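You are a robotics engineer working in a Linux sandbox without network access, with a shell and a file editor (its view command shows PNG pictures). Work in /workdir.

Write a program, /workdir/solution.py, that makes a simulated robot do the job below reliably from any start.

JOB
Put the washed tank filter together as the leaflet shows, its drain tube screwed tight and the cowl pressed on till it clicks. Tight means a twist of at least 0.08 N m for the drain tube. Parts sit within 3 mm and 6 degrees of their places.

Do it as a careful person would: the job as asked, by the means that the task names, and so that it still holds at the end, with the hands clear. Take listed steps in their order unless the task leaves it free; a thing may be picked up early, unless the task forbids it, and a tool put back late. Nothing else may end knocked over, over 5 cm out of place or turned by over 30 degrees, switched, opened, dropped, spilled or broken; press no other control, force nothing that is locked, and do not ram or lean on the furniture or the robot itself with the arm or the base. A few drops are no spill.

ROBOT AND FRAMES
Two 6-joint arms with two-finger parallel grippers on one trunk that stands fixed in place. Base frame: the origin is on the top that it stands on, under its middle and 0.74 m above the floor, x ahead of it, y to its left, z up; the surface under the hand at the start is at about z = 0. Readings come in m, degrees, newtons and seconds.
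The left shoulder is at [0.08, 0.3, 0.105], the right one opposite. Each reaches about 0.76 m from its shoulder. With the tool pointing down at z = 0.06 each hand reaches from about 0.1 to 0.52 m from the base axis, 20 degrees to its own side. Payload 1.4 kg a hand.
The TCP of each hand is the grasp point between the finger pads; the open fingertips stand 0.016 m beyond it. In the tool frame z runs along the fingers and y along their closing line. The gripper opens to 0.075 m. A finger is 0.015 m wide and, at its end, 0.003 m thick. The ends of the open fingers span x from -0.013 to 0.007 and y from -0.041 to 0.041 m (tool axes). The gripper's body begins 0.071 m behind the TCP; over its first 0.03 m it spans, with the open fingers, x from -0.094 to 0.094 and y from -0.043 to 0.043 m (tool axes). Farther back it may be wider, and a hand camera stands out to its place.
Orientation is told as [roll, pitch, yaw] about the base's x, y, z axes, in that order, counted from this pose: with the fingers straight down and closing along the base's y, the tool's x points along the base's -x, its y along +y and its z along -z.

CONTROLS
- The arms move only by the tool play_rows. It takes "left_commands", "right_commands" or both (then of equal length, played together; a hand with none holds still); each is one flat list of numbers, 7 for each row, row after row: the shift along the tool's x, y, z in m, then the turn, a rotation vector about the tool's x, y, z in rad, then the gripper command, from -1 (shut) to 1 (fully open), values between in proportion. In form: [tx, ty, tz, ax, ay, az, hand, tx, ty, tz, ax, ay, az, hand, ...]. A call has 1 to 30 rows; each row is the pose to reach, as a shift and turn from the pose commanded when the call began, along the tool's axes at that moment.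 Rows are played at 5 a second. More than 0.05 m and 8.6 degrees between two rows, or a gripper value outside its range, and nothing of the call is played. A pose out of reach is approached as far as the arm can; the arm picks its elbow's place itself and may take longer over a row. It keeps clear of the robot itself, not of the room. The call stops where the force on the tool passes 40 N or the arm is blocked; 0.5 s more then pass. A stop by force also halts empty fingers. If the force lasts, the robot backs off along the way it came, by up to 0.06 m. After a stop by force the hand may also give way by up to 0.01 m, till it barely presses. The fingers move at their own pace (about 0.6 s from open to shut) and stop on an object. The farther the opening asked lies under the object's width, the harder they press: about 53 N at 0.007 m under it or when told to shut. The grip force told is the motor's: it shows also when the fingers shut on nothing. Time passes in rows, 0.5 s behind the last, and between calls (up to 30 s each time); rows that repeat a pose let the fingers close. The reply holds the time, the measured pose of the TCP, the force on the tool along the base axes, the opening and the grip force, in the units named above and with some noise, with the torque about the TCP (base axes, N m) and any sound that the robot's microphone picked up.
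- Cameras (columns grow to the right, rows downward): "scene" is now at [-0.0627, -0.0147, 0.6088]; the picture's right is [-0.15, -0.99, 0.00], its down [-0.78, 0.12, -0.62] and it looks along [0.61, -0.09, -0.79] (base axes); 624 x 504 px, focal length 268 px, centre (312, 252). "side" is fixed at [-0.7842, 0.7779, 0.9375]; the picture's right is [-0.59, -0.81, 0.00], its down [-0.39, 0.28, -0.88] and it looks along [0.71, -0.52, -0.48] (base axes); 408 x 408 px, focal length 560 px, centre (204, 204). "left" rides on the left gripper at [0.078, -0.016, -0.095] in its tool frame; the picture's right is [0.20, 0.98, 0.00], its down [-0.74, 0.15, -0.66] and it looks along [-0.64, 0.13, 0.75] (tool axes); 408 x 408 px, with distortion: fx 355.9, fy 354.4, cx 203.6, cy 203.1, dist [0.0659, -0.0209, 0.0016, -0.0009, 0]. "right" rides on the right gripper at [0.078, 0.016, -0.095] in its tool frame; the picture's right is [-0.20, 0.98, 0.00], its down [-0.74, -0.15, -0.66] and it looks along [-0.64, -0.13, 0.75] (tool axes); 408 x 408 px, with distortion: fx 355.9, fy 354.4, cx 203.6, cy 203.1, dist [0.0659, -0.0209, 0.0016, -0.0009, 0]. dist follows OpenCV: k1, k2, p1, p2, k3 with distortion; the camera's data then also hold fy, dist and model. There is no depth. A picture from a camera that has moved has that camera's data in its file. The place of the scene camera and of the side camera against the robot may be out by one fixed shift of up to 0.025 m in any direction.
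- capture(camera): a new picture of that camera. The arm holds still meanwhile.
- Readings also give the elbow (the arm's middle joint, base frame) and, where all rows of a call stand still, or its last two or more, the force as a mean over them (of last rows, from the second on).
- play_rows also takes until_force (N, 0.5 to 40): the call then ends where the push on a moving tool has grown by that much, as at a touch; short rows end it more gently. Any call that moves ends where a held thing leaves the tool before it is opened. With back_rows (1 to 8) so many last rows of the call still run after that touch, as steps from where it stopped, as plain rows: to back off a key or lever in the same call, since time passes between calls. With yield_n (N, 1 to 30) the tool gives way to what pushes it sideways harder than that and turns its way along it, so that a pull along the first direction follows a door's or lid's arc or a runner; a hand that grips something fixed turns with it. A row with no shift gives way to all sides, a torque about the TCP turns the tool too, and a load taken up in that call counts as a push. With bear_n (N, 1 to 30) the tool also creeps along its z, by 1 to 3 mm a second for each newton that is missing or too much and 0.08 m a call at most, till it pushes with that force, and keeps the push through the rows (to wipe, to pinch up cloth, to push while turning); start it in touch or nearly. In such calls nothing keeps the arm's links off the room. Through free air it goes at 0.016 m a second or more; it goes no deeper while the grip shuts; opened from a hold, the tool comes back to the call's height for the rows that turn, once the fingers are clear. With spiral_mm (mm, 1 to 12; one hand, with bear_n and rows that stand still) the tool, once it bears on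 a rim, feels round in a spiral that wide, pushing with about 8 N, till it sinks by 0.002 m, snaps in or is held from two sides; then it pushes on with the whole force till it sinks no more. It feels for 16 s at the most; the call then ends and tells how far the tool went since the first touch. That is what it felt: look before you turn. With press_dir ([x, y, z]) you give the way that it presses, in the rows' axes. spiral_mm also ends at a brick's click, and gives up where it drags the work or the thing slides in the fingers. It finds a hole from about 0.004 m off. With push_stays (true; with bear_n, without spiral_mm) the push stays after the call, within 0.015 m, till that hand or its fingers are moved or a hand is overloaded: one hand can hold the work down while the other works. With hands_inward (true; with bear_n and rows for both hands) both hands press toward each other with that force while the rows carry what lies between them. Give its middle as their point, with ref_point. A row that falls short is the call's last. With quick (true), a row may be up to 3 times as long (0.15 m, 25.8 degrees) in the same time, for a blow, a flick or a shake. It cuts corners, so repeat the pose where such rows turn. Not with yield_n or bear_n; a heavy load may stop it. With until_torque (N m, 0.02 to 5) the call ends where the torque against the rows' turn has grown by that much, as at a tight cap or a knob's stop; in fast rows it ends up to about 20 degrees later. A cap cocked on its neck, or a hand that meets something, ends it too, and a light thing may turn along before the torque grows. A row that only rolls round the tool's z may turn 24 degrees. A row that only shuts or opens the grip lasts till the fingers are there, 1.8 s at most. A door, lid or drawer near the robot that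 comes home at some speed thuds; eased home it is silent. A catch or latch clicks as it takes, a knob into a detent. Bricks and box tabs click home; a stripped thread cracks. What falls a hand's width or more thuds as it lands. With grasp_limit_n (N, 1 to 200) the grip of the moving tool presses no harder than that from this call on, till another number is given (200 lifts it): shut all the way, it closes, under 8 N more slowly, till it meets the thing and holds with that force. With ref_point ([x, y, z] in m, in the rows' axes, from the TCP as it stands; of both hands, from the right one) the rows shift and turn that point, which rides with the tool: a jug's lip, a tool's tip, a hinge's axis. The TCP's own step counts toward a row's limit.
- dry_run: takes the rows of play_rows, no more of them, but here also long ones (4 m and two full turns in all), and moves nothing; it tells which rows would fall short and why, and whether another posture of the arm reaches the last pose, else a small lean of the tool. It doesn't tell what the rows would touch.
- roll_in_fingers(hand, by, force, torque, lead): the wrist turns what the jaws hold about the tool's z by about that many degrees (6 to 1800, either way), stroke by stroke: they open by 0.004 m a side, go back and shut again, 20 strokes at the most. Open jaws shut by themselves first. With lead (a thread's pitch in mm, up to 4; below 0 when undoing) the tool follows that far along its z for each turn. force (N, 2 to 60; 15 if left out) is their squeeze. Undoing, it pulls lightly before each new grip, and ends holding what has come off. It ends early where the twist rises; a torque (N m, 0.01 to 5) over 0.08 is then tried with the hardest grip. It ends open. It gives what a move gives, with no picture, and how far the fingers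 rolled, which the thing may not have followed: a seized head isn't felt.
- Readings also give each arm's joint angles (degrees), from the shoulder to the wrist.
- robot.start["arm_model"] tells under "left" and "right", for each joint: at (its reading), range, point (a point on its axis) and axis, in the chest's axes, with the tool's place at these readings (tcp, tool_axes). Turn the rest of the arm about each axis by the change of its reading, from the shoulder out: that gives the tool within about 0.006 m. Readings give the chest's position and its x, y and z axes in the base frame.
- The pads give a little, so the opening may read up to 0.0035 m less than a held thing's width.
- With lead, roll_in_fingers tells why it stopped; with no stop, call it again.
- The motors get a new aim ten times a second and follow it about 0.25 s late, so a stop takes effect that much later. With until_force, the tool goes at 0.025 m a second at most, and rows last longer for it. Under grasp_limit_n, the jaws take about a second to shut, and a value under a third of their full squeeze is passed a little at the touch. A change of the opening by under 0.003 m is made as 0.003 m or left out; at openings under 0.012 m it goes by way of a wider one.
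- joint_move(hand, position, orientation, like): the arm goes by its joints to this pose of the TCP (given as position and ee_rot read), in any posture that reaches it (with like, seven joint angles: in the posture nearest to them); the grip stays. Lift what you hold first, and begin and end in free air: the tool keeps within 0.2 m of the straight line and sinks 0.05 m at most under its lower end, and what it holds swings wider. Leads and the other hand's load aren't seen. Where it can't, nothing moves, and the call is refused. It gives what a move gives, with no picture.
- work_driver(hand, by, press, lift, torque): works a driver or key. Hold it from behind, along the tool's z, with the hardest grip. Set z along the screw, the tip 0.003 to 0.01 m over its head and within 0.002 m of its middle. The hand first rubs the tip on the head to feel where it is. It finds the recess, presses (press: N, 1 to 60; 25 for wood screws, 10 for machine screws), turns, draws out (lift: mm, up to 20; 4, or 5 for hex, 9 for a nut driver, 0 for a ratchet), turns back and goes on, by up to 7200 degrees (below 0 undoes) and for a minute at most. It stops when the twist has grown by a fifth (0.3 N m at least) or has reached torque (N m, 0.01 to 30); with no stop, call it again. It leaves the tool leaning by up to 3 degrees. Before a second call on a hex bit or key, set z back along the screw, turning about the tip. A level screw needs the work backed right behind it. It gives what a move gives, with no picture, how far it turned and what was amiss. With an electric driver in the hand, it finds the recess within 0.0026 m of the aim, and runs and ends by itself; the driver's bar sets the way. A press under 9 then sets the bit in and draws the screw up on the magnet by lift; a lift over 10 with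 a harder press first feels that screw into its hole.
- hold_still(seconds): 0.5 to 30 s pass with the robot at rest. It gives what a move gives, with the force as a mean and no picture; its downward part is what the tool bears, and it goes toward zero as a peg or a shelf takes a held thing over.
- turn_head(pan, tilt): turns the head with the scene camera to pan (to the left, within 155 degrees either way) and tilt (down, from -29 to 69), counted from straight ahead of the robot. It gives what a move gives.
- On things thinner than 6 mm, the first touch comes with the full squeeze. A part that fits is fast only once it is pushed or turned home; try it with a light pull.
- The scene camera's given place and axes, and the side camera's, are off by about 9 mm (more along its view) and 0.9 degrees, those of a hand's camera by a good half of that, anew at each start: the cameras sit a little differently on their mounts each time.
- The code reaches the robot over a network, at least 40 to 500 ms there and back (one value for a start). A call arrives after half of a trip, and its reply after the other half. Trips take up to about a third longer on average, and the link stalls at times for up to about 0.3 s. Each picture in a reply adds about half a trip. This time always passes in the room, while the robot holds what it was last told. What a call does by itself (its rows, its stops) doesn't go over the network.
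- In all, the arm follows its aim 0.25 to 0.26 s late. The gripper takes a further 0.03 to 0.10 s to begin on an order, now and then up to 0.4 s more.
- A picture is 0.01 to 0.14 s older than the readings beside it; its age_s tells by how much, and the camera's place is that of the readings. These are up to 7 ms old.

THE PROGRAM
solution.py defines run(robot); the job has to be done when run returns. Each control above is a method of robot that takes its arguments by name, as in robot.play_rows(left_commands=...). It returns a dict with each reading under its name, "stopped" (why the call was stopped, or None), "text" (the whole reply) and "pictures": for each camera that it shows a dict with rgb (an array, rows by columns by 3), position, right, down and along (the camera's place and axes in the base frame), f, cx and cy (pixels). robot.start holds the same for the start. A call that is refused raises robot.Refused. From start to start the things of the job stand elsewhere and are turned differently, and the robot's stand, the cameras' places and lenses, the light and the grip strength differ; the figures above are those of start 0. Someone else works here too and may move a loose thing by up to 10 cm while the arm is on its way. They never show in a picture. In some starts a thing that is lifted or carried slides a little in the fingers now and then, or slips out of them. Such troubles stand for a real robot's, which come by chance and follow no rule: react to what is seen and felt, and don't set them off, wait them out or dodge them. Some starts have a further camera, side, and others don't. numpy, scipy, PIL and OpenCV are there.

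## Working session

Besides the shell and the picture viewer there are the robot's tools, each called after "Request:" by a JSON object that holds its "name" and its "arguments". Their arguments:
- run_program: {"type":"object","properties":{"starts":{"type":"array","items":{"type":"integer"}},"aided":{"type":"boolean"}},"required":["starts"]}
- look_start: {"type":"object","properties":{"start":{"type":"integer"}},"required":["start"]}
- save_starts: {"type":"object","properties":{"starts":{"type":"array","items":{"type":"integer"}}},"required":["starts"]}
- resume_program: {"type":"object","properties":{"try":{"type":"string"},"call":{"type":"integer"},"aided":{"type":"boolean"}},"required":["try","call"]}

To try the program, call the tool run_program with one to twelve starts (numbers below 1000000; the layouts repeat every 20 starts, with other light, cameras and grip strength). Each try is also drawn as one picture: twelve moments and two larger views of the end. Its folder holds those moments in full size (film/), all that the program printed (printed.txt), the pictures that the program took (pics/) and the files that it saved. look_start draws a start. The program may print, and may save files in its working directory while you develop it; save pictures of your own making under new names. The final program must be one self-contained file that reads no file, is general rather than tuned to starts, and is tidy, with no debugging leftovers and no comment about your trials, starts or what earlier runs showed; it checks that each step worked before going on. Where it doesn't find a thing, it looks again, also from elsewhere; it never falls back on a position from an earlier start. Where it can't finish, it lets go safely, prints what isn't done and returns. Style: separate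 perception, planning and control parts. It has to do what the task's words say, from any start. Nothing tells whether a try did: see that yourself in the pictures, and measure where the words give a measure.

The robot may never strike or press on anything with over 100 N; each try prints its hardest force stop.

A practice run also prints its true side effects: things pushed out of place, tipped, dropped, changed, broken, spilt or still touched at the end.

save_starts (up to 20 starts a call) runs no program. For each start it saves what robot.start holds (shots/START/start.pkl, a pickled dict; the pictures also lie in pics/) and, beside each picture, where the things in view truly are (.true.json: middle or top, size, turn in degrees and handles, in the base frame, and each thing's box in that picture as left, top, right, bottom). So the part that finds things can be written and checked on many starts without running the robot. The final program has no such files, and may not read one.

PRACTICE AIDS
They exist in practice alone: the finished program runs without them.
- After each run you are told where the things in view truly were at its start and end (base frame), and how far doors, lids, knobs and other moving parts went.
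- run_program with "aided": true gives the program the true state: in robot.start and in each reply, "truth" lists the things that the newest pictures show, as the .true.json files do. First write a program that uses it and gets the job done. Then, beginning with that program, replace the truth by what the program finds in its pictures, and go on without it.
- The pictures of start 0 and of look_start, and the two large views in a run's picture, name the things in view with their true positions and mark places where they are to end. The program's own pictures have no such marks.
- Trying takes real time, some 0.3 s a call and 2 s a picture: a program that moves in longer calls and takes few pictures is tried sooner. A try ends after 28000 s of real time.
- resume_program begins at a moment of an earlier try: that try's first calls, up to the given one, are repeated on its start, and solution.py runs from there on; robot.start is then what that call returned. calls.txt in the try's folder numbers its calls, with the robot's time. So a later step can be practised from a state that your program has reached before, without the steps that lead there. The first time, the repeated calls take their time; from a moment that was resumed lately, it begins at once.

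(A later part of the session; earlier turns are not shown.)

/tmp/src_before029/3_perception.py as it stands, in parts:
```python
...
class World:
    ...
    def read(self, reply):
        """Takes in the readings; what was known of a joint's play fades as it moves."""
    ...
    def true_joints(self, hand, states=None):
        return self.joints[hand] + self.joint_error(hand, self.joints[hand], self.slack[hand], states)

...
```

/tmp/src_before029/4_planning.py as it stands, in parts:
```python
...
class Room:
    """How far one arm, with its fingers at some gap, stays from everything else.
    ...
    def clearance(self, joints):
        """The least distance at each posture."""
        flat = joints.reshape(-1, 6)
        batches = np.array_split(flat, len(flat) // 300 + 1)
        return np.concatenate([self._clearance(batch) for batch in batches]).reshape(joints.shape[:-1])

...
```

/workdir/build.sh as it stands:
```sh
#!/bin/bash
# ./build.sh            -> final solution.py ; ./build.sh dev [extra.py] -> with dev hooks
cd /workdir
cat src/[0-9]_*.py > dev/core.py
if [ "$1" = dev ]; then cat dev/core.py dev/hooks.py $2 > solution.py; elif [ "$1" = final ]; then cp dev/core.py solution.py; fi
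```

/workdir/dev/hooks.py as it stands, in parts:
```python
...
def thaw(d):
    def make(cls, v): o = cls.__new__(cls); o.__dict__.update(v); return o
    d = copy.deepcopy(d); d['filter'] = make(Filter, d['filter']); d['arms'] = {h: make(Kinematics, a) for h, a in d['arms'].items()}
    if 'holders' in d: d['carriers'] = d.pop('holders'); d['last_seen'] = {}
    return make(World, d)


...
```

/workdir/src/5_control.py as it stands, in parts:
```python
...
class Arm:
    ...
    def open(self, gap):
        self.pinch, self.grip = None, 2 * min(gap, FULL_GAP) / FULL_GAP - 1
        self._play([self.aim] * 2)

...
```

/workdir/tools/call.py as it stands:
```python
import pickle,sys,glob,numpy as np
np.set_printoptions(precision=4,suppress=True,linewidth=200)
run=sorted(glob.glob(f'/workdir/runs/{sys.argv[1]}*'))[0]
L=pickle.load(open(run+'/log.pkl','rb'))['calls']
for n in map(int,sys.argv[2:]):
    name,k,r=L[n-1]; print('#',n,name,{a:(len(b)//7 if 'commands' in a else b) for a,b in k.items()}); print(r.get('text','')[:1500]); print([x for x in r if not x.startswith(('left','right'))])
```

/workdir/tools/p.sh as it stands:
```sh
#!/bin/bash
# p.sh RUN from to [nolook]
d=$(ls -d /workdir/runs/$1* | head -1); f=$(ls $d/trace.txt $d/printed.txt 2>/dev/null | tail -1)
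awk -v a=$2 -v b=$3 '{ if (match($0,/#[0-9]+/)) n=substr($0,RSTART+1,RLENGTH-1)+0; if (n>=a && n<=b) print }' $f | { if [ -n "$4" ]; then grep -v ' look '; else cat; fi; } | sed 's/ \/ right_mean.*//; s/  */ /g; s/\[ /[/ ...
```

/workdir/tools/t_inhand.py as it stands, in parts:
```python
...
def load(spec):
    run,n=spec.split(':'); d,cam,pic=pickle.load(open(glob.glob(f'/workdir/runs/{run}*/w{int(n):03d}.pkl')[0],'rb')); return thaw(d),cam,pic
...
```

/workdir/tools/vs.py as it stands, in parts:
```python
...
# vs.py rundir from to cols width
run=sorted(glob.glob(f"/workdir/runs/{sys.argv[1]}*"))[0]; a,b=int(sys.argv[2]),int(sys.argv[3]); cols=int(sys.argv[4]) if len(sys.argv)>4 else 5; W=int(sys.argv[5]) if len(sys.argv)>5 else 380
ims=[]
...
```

View /tmp/s.png

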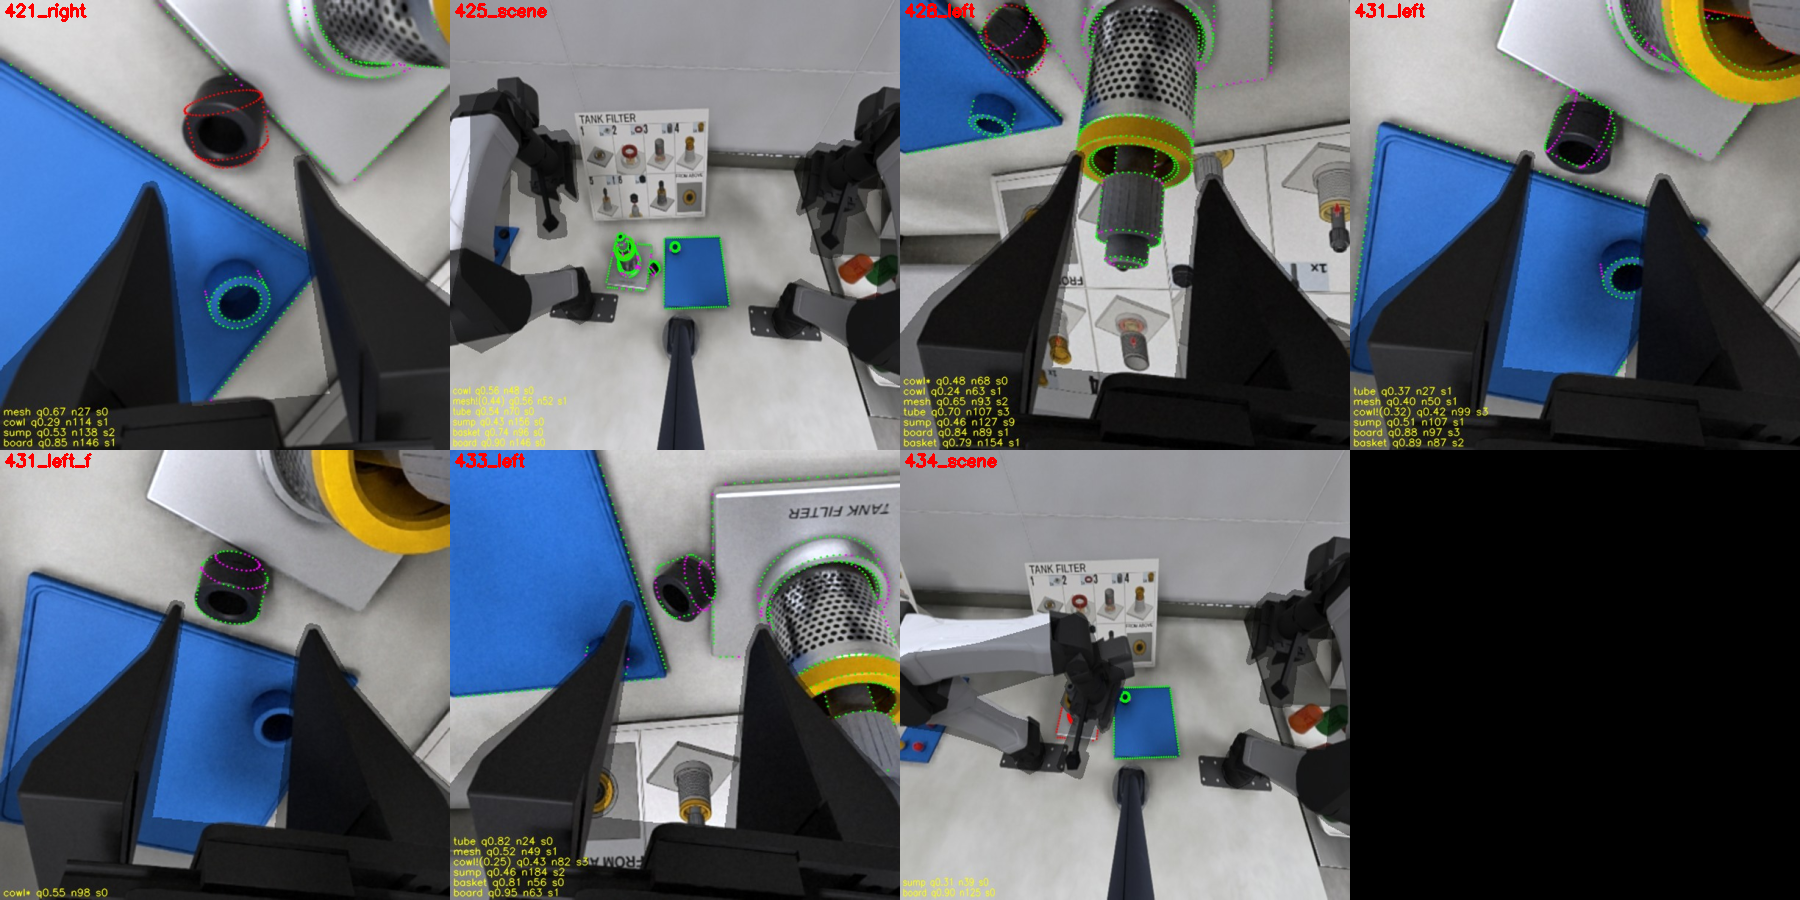

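```bash
cd /workdir && cut -c1-170 runs/028_start60/printed.txt | head -40; for s in 67:209 60:438 69:91 74:85 73:91 73:102; do r=${s%:*}; n=${s#*:}; echo "--- $r $n"; W=200 tools/p.sh 028_start$r $((n-8)) $n | tail -7; done
```

```text
#87 Setback: (injected drop of the mesh from [297.95 -55.34 151.65] axis [-9.09  9.43])
#87 Setback: the part slipped out of the fingers
#179 Setback: (injected drop of the basket from [327.64 132.91 113.82] axis [-0.03 -0.05])
#179 Setback: the part slipped out of the fingers
#266 Setback: (injected drop of the tube from [331.04 129.24 126.47] axis [-0.23  0.19])
#266 Setback: the part slipped out of the fingers
#360 Setback: the tube is not where it was
#438 Setback: something holds the left hand back
#501 Setback: the mesh is not where it was
#525 Setback: the left arm was at the end of its reach
#528 Setback: the left arm was at the end of its reach
#530 Setback: the left arm was at the end of its reach
#532 Setback: the left arm was at the end of its reach
#534 Setback: the left arm was at the end of its reach
#536 Setback: the left arm was at the end of its reach
#538 Setback: the left arm was at the end of its reach
#540 Setback: the left arm was at the end of its reach
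#542 Setback: the left arm was at the end of its reach
#545 Not done: the mesh, the basket, the tube, the cowl.
#545 == end #545 looks 200  1258s
basket [1.1, -0.2, 51.5] tube [5.4, -2.4, 24.3]
--- 67 209
 #204 left open(1) at [449.77 67.83 86.63] F [-3.3, 1.4, -2.0] Tz 0.03 gap 46.7 0.1
 #205 left travel(1) at [483.16 121.47 74.8] miss [-0.11 -0.1 -2.55 0.31 0.32 -0.18] F [-8.5, 1.8, -3.0] Tz 0.04 gap 46.7 0.0
 #206 look left corr [0.73 0.33 -0.37]: tube q0.55 n129 s2
 #207 left move(1) at [487.11 115.55 38.37] miss [-1.25 0.27 1.05 -0.01 0.24 0.46] F [-3.5, 0.3, 0.9] Tz 0.05 gap 46.7 0.1
 #208 look left corr [-0.63 -0.95 -0.63]: tube q0.59 n174 s4
 #209 left move(1) at [491.35 112.07 32.51] miss [1.16 -1.13 8.87 -0.34 -0.92 -0.17] F [1.5, 0.1, 2.8] Tz 0.05 gap 46.5 0.0
Setback: something holds the left hand back
--- 60 438
 #432 left open(1) at [254.74 341.53 188.37] F [-1.9, -0.1, -1.9] Tz -0.04 gap 74.7 0.0
 #434 left travel(2) at [212.34 -141.87 89.77] miss [-0.95 -0.22 2.76 -0.39 -0.13 -0.11] F [0.2, -0.1, 1.3] Tz 0.01 gap 74.7 0.0
 #435 look left corr [-3.16 -6.7 8.74]: mesh q0.52 n100 s20
 #436 left move(1) at [233.08 -152.24 49.91] miss [-1.31 1.62 1.28 0.39 -0.23 -0.2] F [0.3, -0.7, 0.1] Tz -0.06 gap 74.7 0.0
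 #437 look left corr [-3.89 -2.05 -0.01]: mesh!(0.25) q0.46 n136 s4
 #438 left move(1) at [250.62 -158.74 49.] miss [3.53 -3.85 8.11 -1.28 -1.14 0.49] F [-0.6, -0.9, 2.6] Tz 0.06 gap 74.6 0.0
Setback: something holds the left hand back
--- 69 91
 mesh on sump [2.2 2.74 49.87] axis [-0.99 0.91] in hand [25.74 -0.14 43.15] axis [-0.64 -0.01 -0.77]
== #89 enter mesh (165s)
 #90 left move(1) at [318.14 125.39 91.07] miss [4.13 -3.42 8.16 -0.96 -1.69 -0.13] F [-2.6, 2.3, 2.7] Tz 0.0 gap 56.9 19.4
 #91 find sump up in left span 0.13 -> q0.00 (0.4s)
 #91 look left corr [-0.27 -0.12 0.29]: sump q0.38 n209 s2 | mesh!(0.25) q0.53 n158 s0 | board q0.87 n67 s1 | tube q0.83 n42 s0
 mesh on sump [4.68 -4.21 43.57] axis [-2.39 1.22] in hand [24.99 -0.4 41.38] axis [-0.63 -0.01 -0.77]
Setback: something holds the left hand back
--- 74 85
 #83 look left corr [0.11 0.13 0.74]: sump q0.46 n243 s1 | mesh q0.36 n202 s5 | board q0.82 n49 s4
 mesh on sump [7.1 4.89 60.1] axis [-2.26 -0.81] in hand [7.14 -0.37 47.82] axis [-0.21 0.01 -0.98]
== #83 enter mesh (142s)
 #84 left move(1) at [290.41 222.43 92.62] miss [7.2 0.74 11.32 -0.09 -2.48 0.01] F [-2.5, -0.6, 9.4] Tz -0.01 gap 57.1 16.7
 #85 look left corr [-0.59 -0.11 0.]: sump q0.48 n259 s1 | mesh!(0.30) q0.63 n209 s10 | board q0.82 n44 s2
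 mesh on sump [4.21 3.69 29.44] axis [-2.56 -0.94] in hand [16. 0.4 61.1] axis [-0.22 -0.01 -0.98]
Setback: something holds the left hand back
--- 73 91
 #89 look left corr [-0.56 -0.93 -1.04]: sump q0.48 n455 s5 | board q0.68 n104 s2 | mesh q0.50 n220 s17 | tube q0.65 n45 s2
 mesh on sump [13.5 -16.45 56.72] axis [0.62 0.06] in hand [5.75 1.47 39.92] axis [-0.55 -0.04 -0.83]
== #89 enter mesh (187s)
 #90 left move(1) at [282.06 148.24 71.22] miss [-4.84 4.55 1.29 0.82 0.56 0.03] F [1.4, -0.4, 3.0] Tz -0.06 gap 56.9 17.0
 #91 look left corr [1.12 -2.4 -2.67]: sump!(0.36) q0.58 n281 s3 | board!(0.31) q0.58 n80 s3 | mesh!(0.32) q0.63 n208 s5 | tube q0.59 n32 s12
 mesh on sump [5.17 0.57 39.26] axis [-2.91 -0.26] in hand [-5.44 2.37 37.53] axis [-0.51 -0.06 -0.86]
Setback: something holds the left hand back
--- 73 102
 #100 look left corr [-0.04 -0.42 -0.11]: sump q0.49 n402 s0 | mesh q0.69 n207 s4 | board q0.64 n88 s2 | tube q0.73 n33 s0
 mesh on sump [0.86 2.23 52.09] axis [-0.37 -0.19] in hand [-7.31 2.5 36.39] axis [-0.49 -0.06 -0.87]
== #100 enter mesh (219s)
 #101 left move(1) at [284.97 145.44 68.8] miss [4.32 -2.22 6.94 -0.56 -1.37 -0.46] F [-1.3, 0.8, 2.5] Tz 0.03 gap 56.9 17.5
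 #102 look left corr [0.15 -0.46 -0.]: sump q0.41 n384 s2 | mesh!(0.25) q0.59 n125 s1 | board q0.57 n71 s3 | tube q0.66 n34 s1
 mesh on sump [6.6 -3.91 42.17] axis [-2.42 -0.13] in hand [-9.43 2.39 35.78] axis [-0.49 -0.08 -0.87]
Setback: something holds the left hand back
```

```bash
cd /workdir && W=190 tools/p.sh 028_start60 335 433 | grep -v "left open\|right open\| travel\|left move\|right move" | head -100
```

```text
 #337 left settle(4) at [321.26 133.47 169.43] miss [-0.23 -0.01 -0.6 0.16 -0.06 -0.24] F [-1.5, 0.6, -1.8] Tz 0.0 gap 28.7 30.8
 #338 look left corr [-0. 0. 0.]: basket q0.07 n31 s2 | tube q0.84 n119 s0
 tube on sump [1.37 0.01 56.33] axis [-0.08 -0.16] in hand [102.26 -0.19 49.12] axis [-0.93 0. -0.36]
 #338 left settle(0) at [321.26 133.47 169.43] miss [-0.2 -0.03 -0.59 0.16 -0.08 -0.24] F [-1.5, 0.6, -1.8] Tz 0.0 gap 28.7 30.8
 #340 find basket st in left span 0.01 -> q0.00 (0.0s)
 #340 look left corr [0. -0. -0.]: basket q0.00 n236 s11 | tube q0.87 n109 s0
 basket on sump [1.4 -0.25 51.43] axis [0.63 0.16] 
 tube on sump [1.02 -0.09 44.3] axis [0.38 -0.26] in hand [102.31 -0.17 49.07] axis [-0.93 0. -0.36]
== #340 enter tube (729s)
 #342 find basket st in left span 0.01 -> q0.00 (0.0s)
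 #342 look left corr [-2.83 1.09 -9.24]: basket q0.03 n113 s2 | mesh!(0.29) q0.48 n92 s4 | tube q0.83 n82 s0
 basket on sump [1.4 -0.25 51.43] axis [0.63 0.15] 
 mesh on sump [-0.56 0.57 23.62] axis [1.39 -1.02] 
 tube on sump [-5.7 1.05 24.58] axis [1.53 -0.63] in hand [102.27 -0.15 49.11] axis [-0.93 0. -0.36]
 #344 left settle(2) at [320.33 134.22 143.81] miss [-0.01 -0.26 0.19 -0.1 0.08 0.1] F [-1.4, -0.1, -1.1] Tz 0.05 gap 28.7 30.3
 #345 find basket st in left span 0.01 -> q0.00 (0.0s)
 #345 look left corr [-0.1 -0.79 -0.67]: basket q0.00 n94 s2 | tube q0.80 n89 s0 | mesh q0.40 n39 s11
 basket on sump [1.4 -0.25 51.44] axis [0.63 0.15] 
 mesh on sump [-0.4 0.32 25.35] axis [1. -0.51] 
 tube on sump [-1.46 1.24 30.04] axis [0.05 0.21] in hand [102.29 -0.14 49.06] axis [-0.93 0. -0.36]
 #348 left settle(3) at [321.64 131.86 143.41] miss [-0.05 0.09 -0.21 0.09 -0.14 -0.12] F [-1.7, 0.7, -2.2] Tz -0.02 gap 28.7 31.2
 #350 find basket st in left span 0.01 -> q0.00 (0.0s)
 #350 look left corr [-0. -0. 0.]: basket q0.01 n118 s6 | tube q0.81 n77 s0 | mesh q0.23 n61 s5
 basket on sump [1.4 -0.25 51.44] axis [0.63 0.15] 
 mesh on sump [-0.4 0.32 25.35] axis [1. -0.51] 
 tube on sump [2.37 -0.48 22.46] axis [-0.34 0.05] in hand [102.4 -0.18 48.82] axis [-0.94 0. -0.35]
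 pressed: tip [6.38 -3.18 129.19] F [-0.64, 0.58, 4.85] [-1.2, 0.4, 3.6] T [0.05, 0.1, 0.0] lag [0.2 0.93 1.3 3.08 0.46 -0.05]
 pressed: tip [7.22 -3.39 130.17] F None [-2.0, 1.3, -3.4] T [0.02, -0.03, 0.0] lag [-0.03 -0.07 -0.02 0.38 0.05 0.07]
 #353 left press(2) at [323.42 131.45 135.9] miss [1.72 -0.3 2.29 -0.3 -0.7 0.33] F [-2.0, 1.3, -3.4] Tz 0.0 gap 28.7 30.7
 #354 find basket st in left span 0.01 -> q0.00 (0.0s)
 #354 look left corr [-0. -0. 0.]: basket q0.01 n116 s5 | tube q0.81 n78 s0 | mesh q0.26 n60 s5
 basket on sump [1.4 -0.25 51.44] axis [0.63 0.15] 
 mesh on sump [-0.4 0.32 25.35] axis [1. -0.51] 
 tube on sump [2.92 -0.59 22.85] axis [-0.61 0.2] in hand [102.6 -0.13 48.5] axis [-0.94 -0. -0.35]
 pressed: tip [6.86 -3.41 126.64] F [-0.54, 0.38, 8.65] [-0.6, 0.1, 7.1] T [0.06, 0.06, -0.01] lag [0.27 1.4 2.4 6.16 0.65 0.05]
 pressed: tip [7.86 -4.16 130.52] F None [1.8, 1.5, -2.9] T [-0.06, -0.12, -0.05] lag [0.01 0.19 0.18 0.33 0. 0.03]
 #356 left press(2) at [324.03 130.7 136.17] miss [2.24 -1.01 2.5 -0.45 -0.85 0.35] F [1.8, 1.5, -2.9] Tz -0.05 gap 28.7 31.0
 #357 find basket st in left span 0.01 -> q0.00 (0.0s)
 #357 look left corr [-0. -0. 0.]: basket q0.01 n102 s2 | tube q0.82 n77 s0 | mesh q0.27 n60 s4
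 basket on sump [1.4 -0.25 51.44] axis [0.63 0.15] 
 mesh on sump [-0.4 0.32 25.35] axis [1. -0.51] 
 tube on sump [4.25 -1.9 23.39] axis [-0.85 0.42] in hand [102.32 -0.05 48.65] axis [-0.94 -0. -0.35]
 #360 find tube st in left span 0.01 -> q0.00 (0.0s)
 #360 look left corr [0. 0. 0.]: basket q0.00 n185 s28 | tube q0.10 n98 s3
 basket on sump [1.4 -0.25 51.44] axis [0.63 0.15] 
 tube on sump [4.25 -1.9 23.39] axis [-0.85 0.42] 
Setback: the tube is not where it was
== #360 recover (771s)
 #365 look scene corr None: board q0.89 n133 s0 | basket q0.02 n83 s0 | sump q0.51 n138 s1 | tube q0.06 n72 s4 | mesh q0.27 n54 s0 | cowl q0.87 n46 s0
 #367 find tube st in left span 0.01 -> q0.00 (0.1s)
 #367 look left corr [1.23 2.67 1.89]: basket q0.01 n158 s4 | board q0.84 n89 s3 | sump q0.54 n178 s6 | tube q0.11 n102 s1 | mesh q0.21 n77 s1
 basket on sump [1.4 -0.26 51.42] axis [0.63 0.15] 
 mesh on sump [0.05 0.14 24.97] axis [1.05 -0.69] 
 tube on sump [5.48 -2.31 23.82] axis [-0.95 0.29] 
== #367 locate mesh (781s)
 #369 find tube st in left span 0.01 -> q0.00 (0.1s)
 #369 look left corr [-0.36 -0.26 0.5]: basket q0.00 n157 s7 | board q0.88 n87 s2 | sump q0.51 n195 s1 | tube q0.11 n108 s1 | mesh q0.20 n85 s1
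 basket on sump [1.39 -0.25 51.43] axis [0.63 0.15] 
 mesh on sump [0.05 0.13 25.01] axis [1.07 -0.7] 
 tube on sump [5.53 -2.36 23.93] axis [-0.93 0.28] 
 #369 find mesh up,ly,st,pe in left span 0.04 -> q0.00 (0.5s)
 #371 look scene corr None: basket q0.01 n107 s0 | board q0.89 n133 s0 | sump q0.46 n182 s0 | tube q0.06 n68 s2 | cowl q0.87 n46 s0
 #371 find mesh up,ly,st,pe in scene span 0.13 -> q0.57 [326.05 74.09 29.17] axis [-0.07 -1. -0.02] (1.2s)
 #374 find mesh ly in left span 0.13 -> q0.44 [265.72 98.57 38.6] axis [1. 0. -0.01] (0.8s)
 #374 find tube st in left span 0.01 -> q0.00 (0.1s)
 #374 look left corr [-0.11 0.3 0.42]: basket q0.00 n156 s5 | sump q0.45 n251 s1 | board q0.85 n71 s1 | mesh q0.05 n141 s2 | tube q0.16 n93 s8 | cowl q0.88 n65 s0 | mesh* q0.44 n128 s0
 basket on sump [1.39 -0.24 51.44] axis [0.62 0.16] 
 tube on sump [5.53 -2.39 23.98] axis [-0.93 0.28] 
 #374 find mesh up,ly,st,pe in left span 0.04 -> q0.00 (0.5s)
 #377 look scene corr None: basket q0.01 n107 s0 | board q0.89 n133 s0 | sump q0.47 n182 s0 | tube q0.06 n72 s4 | cowl q0.87 n46 s0
 #377 find mesh up,ly,st,pe in scene span 0.50 -> q0.69 [564.2 -104.35 28.9] axis [-0.02 1. -0.08] (8.8s)
 #379 look right corr [-1.31 -0.02 -4.54]: mesh!(0.33) q0.52 n153 s12
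 #379 find mesh up,ly,st,pe in right span 0.04 -> q0.00 (0.4s)
 #381 look scene corr None: basket q0.01 n107 s0 | board q0.88 n133 s0 | sump q0.47 n182 s0 | tube q0.07 n71 s0 | cowl q0.87 n46 s0
 #381 find mesh up,ly,st,pe in scene span 0.50 -> q0.62 [366.46 -69.1 37.8] axis [0.06 1. 0.03] (8.5s)
 #383 find mesh ly in right span 0.13 -> q0.00 (0.8s)
 #383 look right corr [0.03 0.72 3.14]: mesh q0.14 n157 s2 | sump q0.57 n123 s2 | basket q0.00 n17 s0 | cowl q0.89 n35 s10
 #383 find mesh up,ly,st,pe in right span 0.04 -> q0.00 (0.4s)
 #386 find tube st in left span 0.01 -> q0.00 (0.0s)
 #386 look left corr [0.2 0.24 0.43]: basket q0.00 n182 s1 | sump q0.47 n266 s0 | board q0.92 n50 s0 | tube q0.13 n105 s1 | cowl q0.91 n14 s0
 basket on sump [1.32 -0.28 51.45] axis [0.58 0.12] 
 tube on sump [5.42 -2.43 24.05] axis [-0.92 0.28] 
 #386 find mesh up,ly,st,pe in left span 0.20 -> q0.64 [315.88 126.22 38.] axis [0. 1. -0.08] (2.3s)
 #388 find tube st in left span 0.01 -> q0.00 (0.1s)
 #388 look left corr [-2.06 0.89 0.78]: basket q0.01 n101 s6 | mesh!(0.24) q0.64 n164 s6 | board q0.84 n75 s1 | sump q0.53 n140 s1 | tube q0.08 n109 s11
 basket on sump [1.32 -0.29 51.46] axis [0.58 0.11] 
 tube on sump [5.39 -2.42 24.07] axis [-0.92 0.28] 
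 #388 find mesh up,ly,st,pe in left span 0.04 -> q0.00 (0.5s)
 #390 find sump up in left span 0.13 -> q0.00 (0.5s)
 #390 find tube st in left span 0.01 -> q0.00 (0.1s)
 #390 look left corr [0. 0. 0.]: basket q0.01 n143 s1 | sump q0.40 n239 s1 | tube q0.04 n52 s0
 basket on sump [1.32 -0.29 51.46] axis [0.58 0.11] 
 tube on sump [5.39 -2.42 24.07] axis [-0.92 0.28] 
 #390 find mesh up,ly,st,pe in left span 0.20 -> q0.62 [489.51 278.52 26.88] axis [0.05 -1. 0.06] (2.1s)
 #392 look left corr [2.85 -0.15 2.97]: mesh!(0.26) q0.49 n110 s4
 #392 find mesh up,ly,st,pe in left span 0.04 -> q0.53 [486.04 270.11 28.01] axis [0.17 -0.99 -0.01] (0.4s)
 #394 find mesh ly in left span 0.13 -> q0.00 (0.9s)
 #394 look left corr [0. 0. 0.]: mesh q0.39 n96 s5
 #397 look left corr [-0.38 0.98 -1.22]: sump q0.74 n108 s4
 #397 find mesh up,ly,st,pe in left span 0.20 -> q0.68 [275.6 129.6 39.65] axis [-0. 1. 0.05] (1.9s)
```

```bash
cd /workdir && ls runs/028_start60/v*.jpg | sed 's/.*\/v//' | awk -F_ '$1>=262 && $1<=372' | tr '\n' ' '; cat > tools/vp.py <<'EOF'
import cv2,numpy as np,sys,glob
# vp.py run cols width n1 n2 ...  (pick overlays)
run=sorted(glob.glob(f"/workdir/runs/{sys.argv[1]}*"))[0]; cols=int(sys.argv[2]); W=int(sys.argv[3]); ims=[]
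for n in sys.argv[4:]:
    f=sorted(glob.glob(run+'/v%03d*%s.jpg'%(int(n.rstrip('f')),'_f' if n.endswith('f') else '[te]')))[0]
    im=cv2.resize(cv2.imread(f),(W,W),interpolation=cv2.INTER_AREA); cv2.putText(im,f.split('/')[-1][1:-4],(4,16),0,.55,(0,0,255),2); ims.append(im)
while len(ims)%cols: ims.append(ims[0]*0)
cv2.imwrite('/tmp/s.png',np.vstack([np.hstack(ims[i:i+cols]) for i in range(0,len(ims),cols)]))
EOF
W=190 tools/p.sh 028_start60 264 334 | grep -v "left open\|right open\| travel\|left move\|right move\|on sump" | head -70
```

```text
262_left.jpg 264_left.jpg 266_left.jpg 273_scene.jpg 276_left.jpg 278_scene.jpg 278_scene_f.jpg 280_left.jpg 280_left_f.jpg 282_scene.jpg 282_scene_f.jpg 284_left.jpg 284_left_f.jpg 286_scene.jpg 286_scene_f.jpg 288_left.jpg 288_left_f.jpg 290_left.jpg 291_scene.jpg 294_left.jpg 296_left.jpg 301_left.jpg 303_left.jpg 305_left.jpg 307_scene.jpg 308_left.jpg 312_left.jpg 315_left.jpg 316_scene.jpg 319_left.jpg 321_left.jpg 323_left.jpg 325_left.jpg 327_left.jpg 330_scene.jpg 331_left.jpg 333_left.jpg 338_left.jpg 340_left.jpg 342_left.jpg 345_left.jpg 350_left.jpg 354_left.jpg 357_left.jpg 360_left.jpg 365_scene.jpg 367_left.jpg 369_left.jpg 369_left_f.jpg 371_scene.jpg 371_scene_f.jpg  #264 look left corr [-0.03 -0.12 0.05]: board q0.81 n81 s1 | tube q0.75 n140 s1
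 #266 look left corr [-0.1 -0.11 0.09]: board q0.97 n41 s0 | tube q0.75 n142 s0
== #266 put tube (526s)
Setback: (injected drop of the tube from [331.04 129.24 126.47] axis [-0.23 0.19])
Setback: the part slipped out of the fingers
== #269 recover (535s)
 #273 look scene corr None: basket q0.84 n106 s3 | board q0.89 n133 s0 | sump q0.47 n144 s0 | mesh q0.53 n48 s0 | cowl q0.87 n46 s0
 #276 look left corr [-0.29 -0.8 -0.38]: basket q0.87 n177 s1 | board q0.89 n66 s8 | sump q0.50 n178 s4 | mesh q0.64 n74 s1 | cowl q0.83 n15 s1
== #276 locate tube (543s)
 #278 look scene corr None: basket q0.87 n106 s1 | board q0.89 n133 s0 | sump q0.48 n144 s0 | mesh q0.54 n48 s0 | cowl q0.87 n46 s0
 #278 find tube up,ly,st,pe in scene span 0.13 -> q0.50 [274.33 59.46 20.1] axis [-0.02 1. 0.05] (2.1s)
 #280 find tube ly in left span 0.13 -> q0.00 (1.6s)
 #280 look left corr [-0.37 0.39 -0.01]: basket q0.81 n157 s1 | board q0.84 n81 s0 | sump q0.65 n186 s3 | tube q0.21 n155 s6 | mesh q0.67 n69 s1
 #280 find tube up,ly,st,pe in left span 0.04 -> q0.00 (0.7s)
 #282 look scene corr None: basket q0.86 n106 s0 | board q0.89 n133 s0 | sump q0.48 n144 s0 | mesh q0.53 n46 s0 | cowl q0.87 n46 s0
 #282 find tube up,ly,st,pe in scene span 0.50 -> q0.44 [253.65 146.35 9.82] axis [0.04 -1. 0.04] (16.9s)
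 #284 find tube ly in left span 0.13 -> q0.00 (1.6s)
 #284 look left corr [-0.06 0.84 -0.15]: board q0.89 n100 s1 | sump q0.68 n204 s1 | tube q0.12 n162 s5 | mesh q0.55 n59 s0
 #284 find tube up,ly,st,pe in left span 0.04 -> q0.00 (0.5s)
 #286 look scene corr None: basket q0.86 n106 s0 | board q0.89 n133 s0 | sump q0.48 n144 s0 | mesh q0.52 n46 s0 | cowl q0.87 n46 s0
 #286 find tube up,ly,st,pe in scene span 0.50 -> q0.43 [396.65 117.29 10.28] axis [0.64 -0.76 0.06] (16.9s)
 #288 look left corr [4.65 -0.2 1.62]: tube!(0.34) q0.53 n178 s5
 #288 find tube up,ly,st,pe in left span 0.04 -> q0.56 [390.19 113.77 13.12] axis [0.71 -0.7 -0.02] (0.5s)
 #290 look left corr [-0.34 0.17 -0.54]: tube q0.52 n211 s3
== #290 fit tube (629s)
 #291 look scene corr None: basket q0.87 n106 s0 | board q0.88 n133 s0 | sump q0.60 n139 s0 | cowl q0.88 n46 s0 | mesh q0.51 n46 s0
GRASP tube lying left cost 14.6 tilt 100 h 111 q [-35. 55. 47. 70. -2. 10.] REST [110.86 220. 10.17] axis [1. 0. 0.05] 7.6s
 #294 look left corr [0.81 -0.07 0.09]: tube q0.61 n163 s4
 #296 look left corr [0.03 -0.89 -0.95]: tube q0.64 n228 s18
 #300 left settle(3) at [462.15 40.21 18.68] miss [-0.14 -0.13 -1.18 0.02 0.11 0.05] F [-4.4, 3.1, 1.2] Tz -0.1 gap 47.1 0.1
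 #301 look left corr [0.37 -0.27 -0.14]: tube q0.67 n277 s2
 #302 left grasp(1) at [460.33 40.76 13.05] F [1.3, -0.6, -0.1] Tz 0.01 gap 28.8 30.7
 #303 look left corr [0.02 -0.02 -0.05]: tube q0.76 n180 s0
 #305 look left corr [-0. 0. -0.01]: tube q0.83 n181 s0
== #305 put tube (664s)
 #307 look scene corr None: basket q0.01 n106 s0 | board q0.89 n133 s0 | sump q0.63 n133 s0 | cowl q0.87 n46 s0 | mesh q0.34 n46 s0
 #308 look left corr [-2.01 -1.27 -0.39]: tube q0.75 n181 s0 | sump q0.74 n51 s3
 pressed: tip [-107.29 92.27 1.12] F [-0.55, 1.06, 1.33] [0.0, -0.2, 2.2] T [0.04, 0.02, -0.04] lag [-0.03 0.04 0.42 -0.28 0.2 0.16]
 pressed: tip [-107.16 92.28 1.22] F None [4.1, 0.9, 2.1] T [-0.05, -0.03, -0.02] lag [0.03 0.09 -0.03 0.03 0.05 0.02]
 #311 left press(2) at [217.17 221.17 17.46] miss [-1.02 1.05 -0.3 0.34 0.28 0.21] F [4.1, 0.9, 2.1] Tz -0.02 gap 28.8 30.5
 #312 look left corr [0. 0. 0.]: tube q0.76 n179 s0
 #315 look left corr [-0.24 -0.73 -0.35]: tube q0.61 n179 s7 | sump q0.67 n74 s1
 #316 look scene corr None: basket q0.01 n106 s0 | board q0.89 n133 s0 | sump q0.68 n143 s0 | tube q0.54 n51 s0 | cowl q0.87 n46 s0 | mesh q0.35 n46 s0
GRASP tube lying left cost 1.7 tilt 70 h 108 q [-12. 9. 125. 62. 12. -9.] home 0.6s
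 #319 look left corr [1.48 -0.96 0.62]: tube q0.49 n117 s3 | sump q0.66 n58 s0
 #321 look left corr [0.75 0.02 -0.02]: tube q0.58 n156 s1
 #322 left settle(0) at [221.49 224.67 24.96] miss [-0.06 0.66 -0.04 0.07 0.11 0.13] F [-0.8, 0.4, -0.1] Tz 0.05 gap 45.8 0.1
 #323 look left corr [0.04 -0.28 -0.09]: tube q0.62 n174 s3
 #324 left grasp(1) at [221.53 224.09 24.88] F [-1.5, 0.3, -0.1] Tz 0.01 gap 28.7 31.9
 #325 look left corr [-0.06 0.03 0.09]: tube q0.61 n120 s1
 #327 look left corr [-0.14 -0.13 0.35]: tube q0.90 n120 s0 | sump q0.70 n43 s1
== #327 put tube (704s)
 #330 look scene corr None: board q0.89 n133 s0 | basket q0.01 n93 s0 | sump q0.61 n143 s0 | cowl q0.87 n46 s0 | mesh q0.36 n46 s0
 #331 look left corr [-0. 0. 0.]: tube q0.83 n120 s0
== #331 enter tube (714s)
 #333 look left corr [-0. 0. 0.]: basket q0.05 n35 s1 | tube q0.81 n119 s0
```

```bash
cd /workdir && python3 tools/vp.py 028_start60 4 450 286 291 301 305 307 316 333 365
```

```text
(no output)
```

View /tmp/s.png

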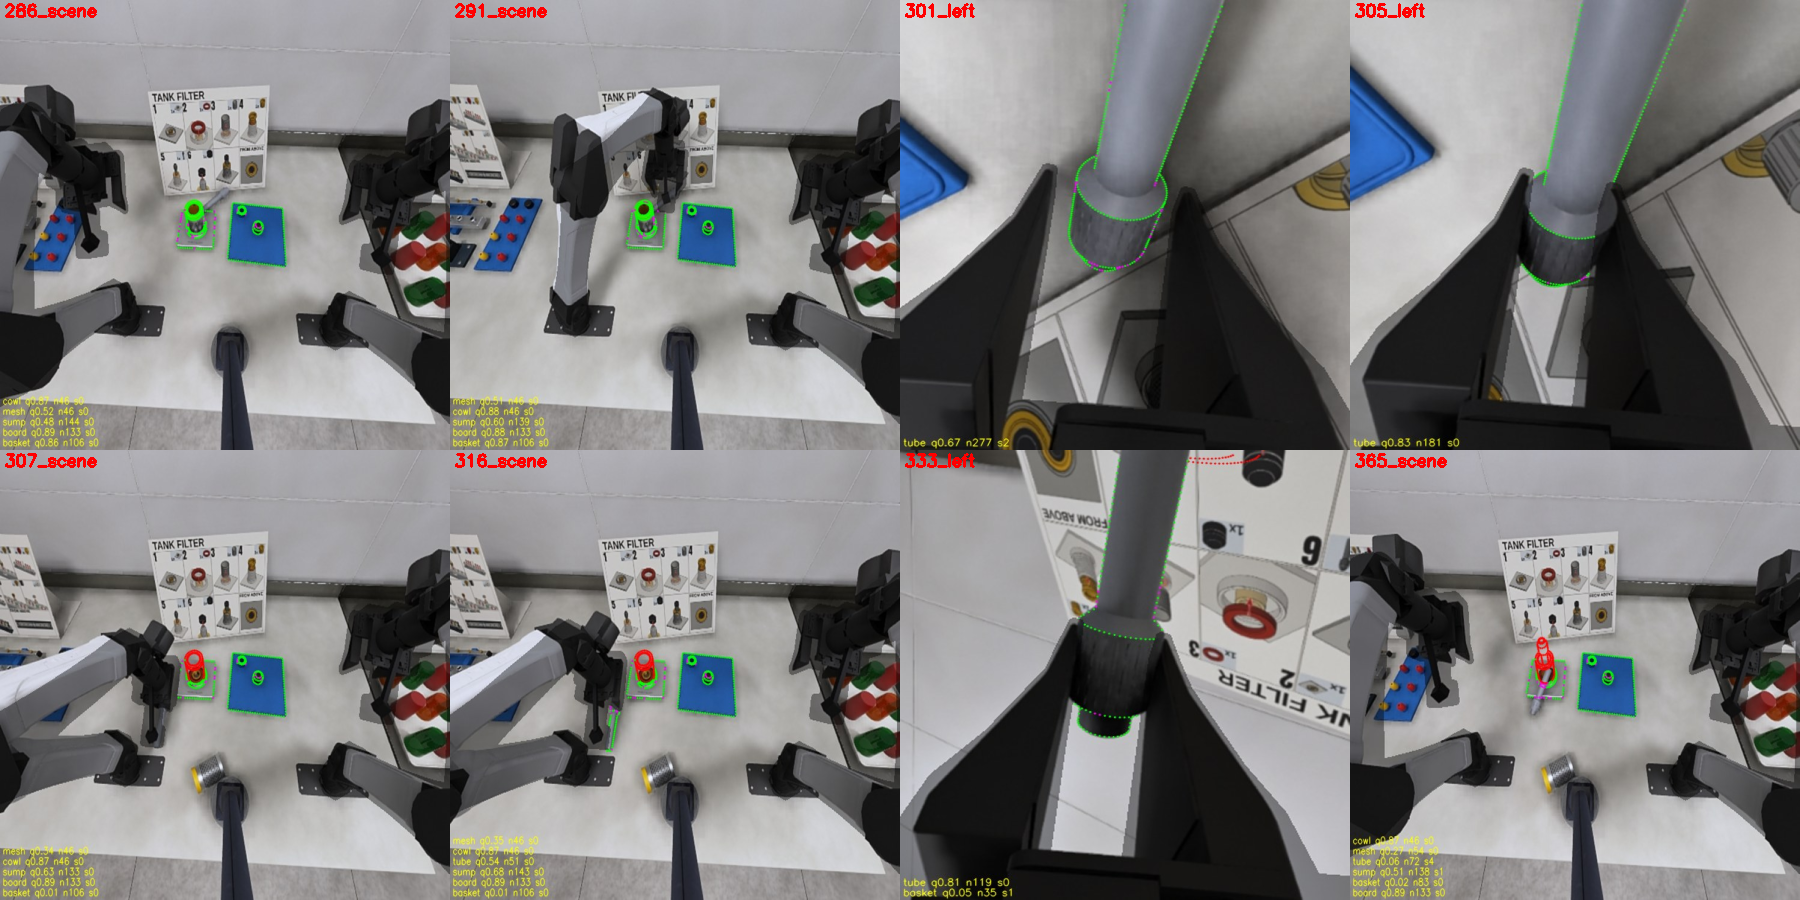

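```bash
cd /workdir && cat tools/t_clear.py; W=220 tools/p.sh 028_start60 303 308; python3 tools/call.py 028_start60 306 | cut -c1-200 | head -14; ./build.sh; python3 tools/t_clear.py 028_start60 left 306 | cut -c1-200
```

```text
# t_clear.py run n hand : clearances of the hand's blocks at look n
exec(open('/workdir/tools/ld.py').read())
import sys,glob
run=glob.glob('/workdir/runs/%s*'%sys.argv[1])[0]
for n in sys.argv[3:]:
    w,cam,pic=pickle.load(open(run+'/w%03d.pkl'%int(n),'rb')); w=thaw(w); h=sys.argv[2]
    T=w.tool(h); print('#',n,'tool',T[:3,3]*1e3,'x',T[:3,0],'z',T[:3,2],'q',(w.true_joints(h)/DEG).round(),'gap',w.gaps[h])
    f,b=gripper_blocks(h,w.gaps[h]); pts=np.concatenate([block_skin(f,4*MM),block_skin(b,4*MM)]); P=apply(T,pts)
    room=Room(w,h,w.gaps[h],'tube',near=['table'])
    print('  room',room.clearance(w.true_joints(h)[None])*1e3,'table',P[:,2].min()*1e3)
    for name in w.carriers:
        for k,s in enumerate(THINGS[name].shapes):
            d=s.distance(apply(inverse(w.frame(name)),P)); i=d.argmin()
            if d[i]<.03: print('  ',name,k,'%.1f'%(d[i]*1e3),'tool pt',pts[i]*1e3,'at',P[i]*1e3)
    m,r=arm_balls(w.arms[h],w.true_joints(h)); print('  post',(np.linalg.norm(m[:,None]-room.balls[-12:],axis=-1)-r[:,None]-room.radii[-12:]).min()*1e3)
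    print('  sump',w.frame('sump')[:3,3]*1e3)
 #303 look left corr [0.02 -0.02 -0.05]: tube q0.76 n180 s0
 tube on sump [55.51 -12.58 18.21] axis [0.71 -0.7 -0.07] in hand [106.51 1.21 -16.39] axis [-0.99 -0.01 0.17]
 #304 left move(1) at [459.15 42.57 40.71] miss [-1.19 1.82 -7.29 0.63 1.2 -0.04] F [-7.6, 4.6, -2.7] Tz 0.01 gap 28.8 30.7
 #305 look left corr [-0. 0. -0.01]: tube q0.83 n181 s0
 tube on sump [54.34 -10.68 48.62] axis [0.71 -0.7 -0.09] in hand [106.68 1.18 -16.66] axis [-0.98 -0.01 0.17]
== #305 put tube (664s)
 #306 left travel(1) at [217.49 220.84 37.98] miss [-1.1 0.76 -1.61 0.44 0.39 0.02] F [0.5, 1.7, -1.0] Tz -0.05 gap 28.8 30.4
 #307 look scene corr None: basket q0.01 n106 s0 | board q0.89 n133 s0 | sump q0.63 n133 s0 | cowl q0.87 n46 s0 | mesh q0.34 n46 s0
 #308 look left corr [-2.01 -1.27 -0.39]: tube q0.75 n181 s0 | sump q0.74 n51 s3
 tube on sump [-219.97 91.25 31.84] axis [1. -0. 0.03] in hand [106.24 0.87 -16.98] axis [-0.98 -0.01 0.18]
# 306 play_rows {'left_commands': 17}
clock: 589.9
left_position: [0.2156, 0.2252, 0.0375]
left_ee_rot: [1.4, -12.3, -1.4]
left_ft_force: [0.5, 1.7, -1.0]
left_wrist_torque: [-0.06, -0.01, -0.05]
left_finger_gap: 0.0288
left_grip_force: 30.4
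left_joint angles: [25.9, -21.1, 0.0, 140.9, 49.6, 96.4, 24.0]
left_elbow: [-0.0081, 0.333, 0.3512]
right_position: [0.2533, -0.3369, 0.1868]
right_ee_rot: [2.3, -23.6, -10.6]
right_ft_force: [0.1, -0.2, -0.2]
right_wrist_torque: [-0.02, -0.02, 0.0]Traceback (most recent call last):
  File "/workdir/tools/t_clear.py", line 6, in <module>
    w,cam,pic=pickle.load(open(run+'/w%03d.pkl'%int(n),'rb')); w=thaw(w); h=sys.argv[2]
                          ~~~~^^^^^^^^^^^^^^^^^^^^^^^^^^^^^^
FileNotFoundError: [Errno 2] No such file or directory: '/workdir/runs/028_start60/w306.pkl'
```

```bash
cd /workdir && cat tools/ld.py | head -20; cat > /tmp/a.py <<'EOF'
exec(open('/workdir/tools/ld.py').read())
w,cam,pic=pickle.load(open('/workdir/runs/028_start60/w305.pkl','rb')); w=thaw(w)
P=[p for p in pickle.load(open('/workdir/runs/028_start60/log.pkl','rb'))['plays'] if p['n']==306][0]
room=Room(w,'left',w.gaps['left'],'tube',carrying=True,other_posture=w.true_joints('right'))
off=w.true_joints('left')-w.joints['left']
print(room.back,room.side,(room.clearance(np.array([P['q0'],*P['aims']])+off)*1e3).round())
EOF
python3 /tmp/a.py
```

```text
import os
exec(compile(open('/workdir/dev/core.py').read()+open('/workdir/dev/hooks.py').read(),'/tmp/all.py','exec'))
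open('/tmp/all.py','w').write(open('/workdir/dev/core.py').read()+open('/workdir/dev/hooks.py').read())
def sheet(ims,cols,path='/tmp/s.png'):
    h=max(i.shape[0] for i in ims); w=max(i.shape[1] for i in ims)
    ims=[np.pad(i,((0,h-i.shape[0]),(0,w-i.shape[1]),(0,0))) for i in ims]
    while len(ims)%cols: ims.append(np.zeros_like(ims[0]))
    cv2.imwrite(path,np.vstack([np.hstack(ims[i:i+cols]) for i in range(0,len(ims),cols)]))
def plot(x,y,title='',c=None,size=(260,240),line=False):
    x,y=np.asarray(x,float),np.asarray(y,float); W,H=size; im=np.full((H,W,3),255,np.uint8)
    lo=np.array([x.min(),y.min()]); hi=np.array([x.max(),y.max()]); pad=(hi-lo)*.06+1e-9; lo-=pad; hi+=pad
    P=lambda a,b:(int(30+(a-lo[0])/(hi[0]-lo[0])*(W-34)),int(H-16-(b-lo[1])/(hi[1]-lo[1])*(H-32)))
    for k in (0,1):
        s=10**np.floor(np.log10((hi[k]-lo[k])/2.5)); s*=max(m for m in (1,2,5) if s*m<=(hi[k]-lo[k])/2.5)
        for v in np.arange(np.ceil(lo[k]/s)*s,hi[k],s):
            a,b=(P(v,lo[1]),P(v,hi[1])) if k==0 else (P(lo[0],v),P(hi[0],v))
            cv2.line(im,a,b,(120,)*3 if abs(v)<s/9 else (220,)*3); cv2.putText(im,'%.3g'%(round(v/s)*s),(a[0]-8,H-4) if k==0 else (0,a[1]+3),0,.33,(0,0,0),1,cv2.LINE_AA)
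    for i in range(len(x)):
        col=(0,0,0) if c is None else [(255,0,0),(0,160,0),(0,0,255),(200,0,200),(0,160,200)][int(c[i])%5]
        cv2.circle(im,P(x[i],y[i]),2,col,-1,cv2.LINE_AA)
0.4479527890521063 0.42 [-34. -29. -18. -12. -15. -12.  -8.  -6.  -6. -13. -15.  -5.   3.  12.  19.  26.  19.  20.]
```

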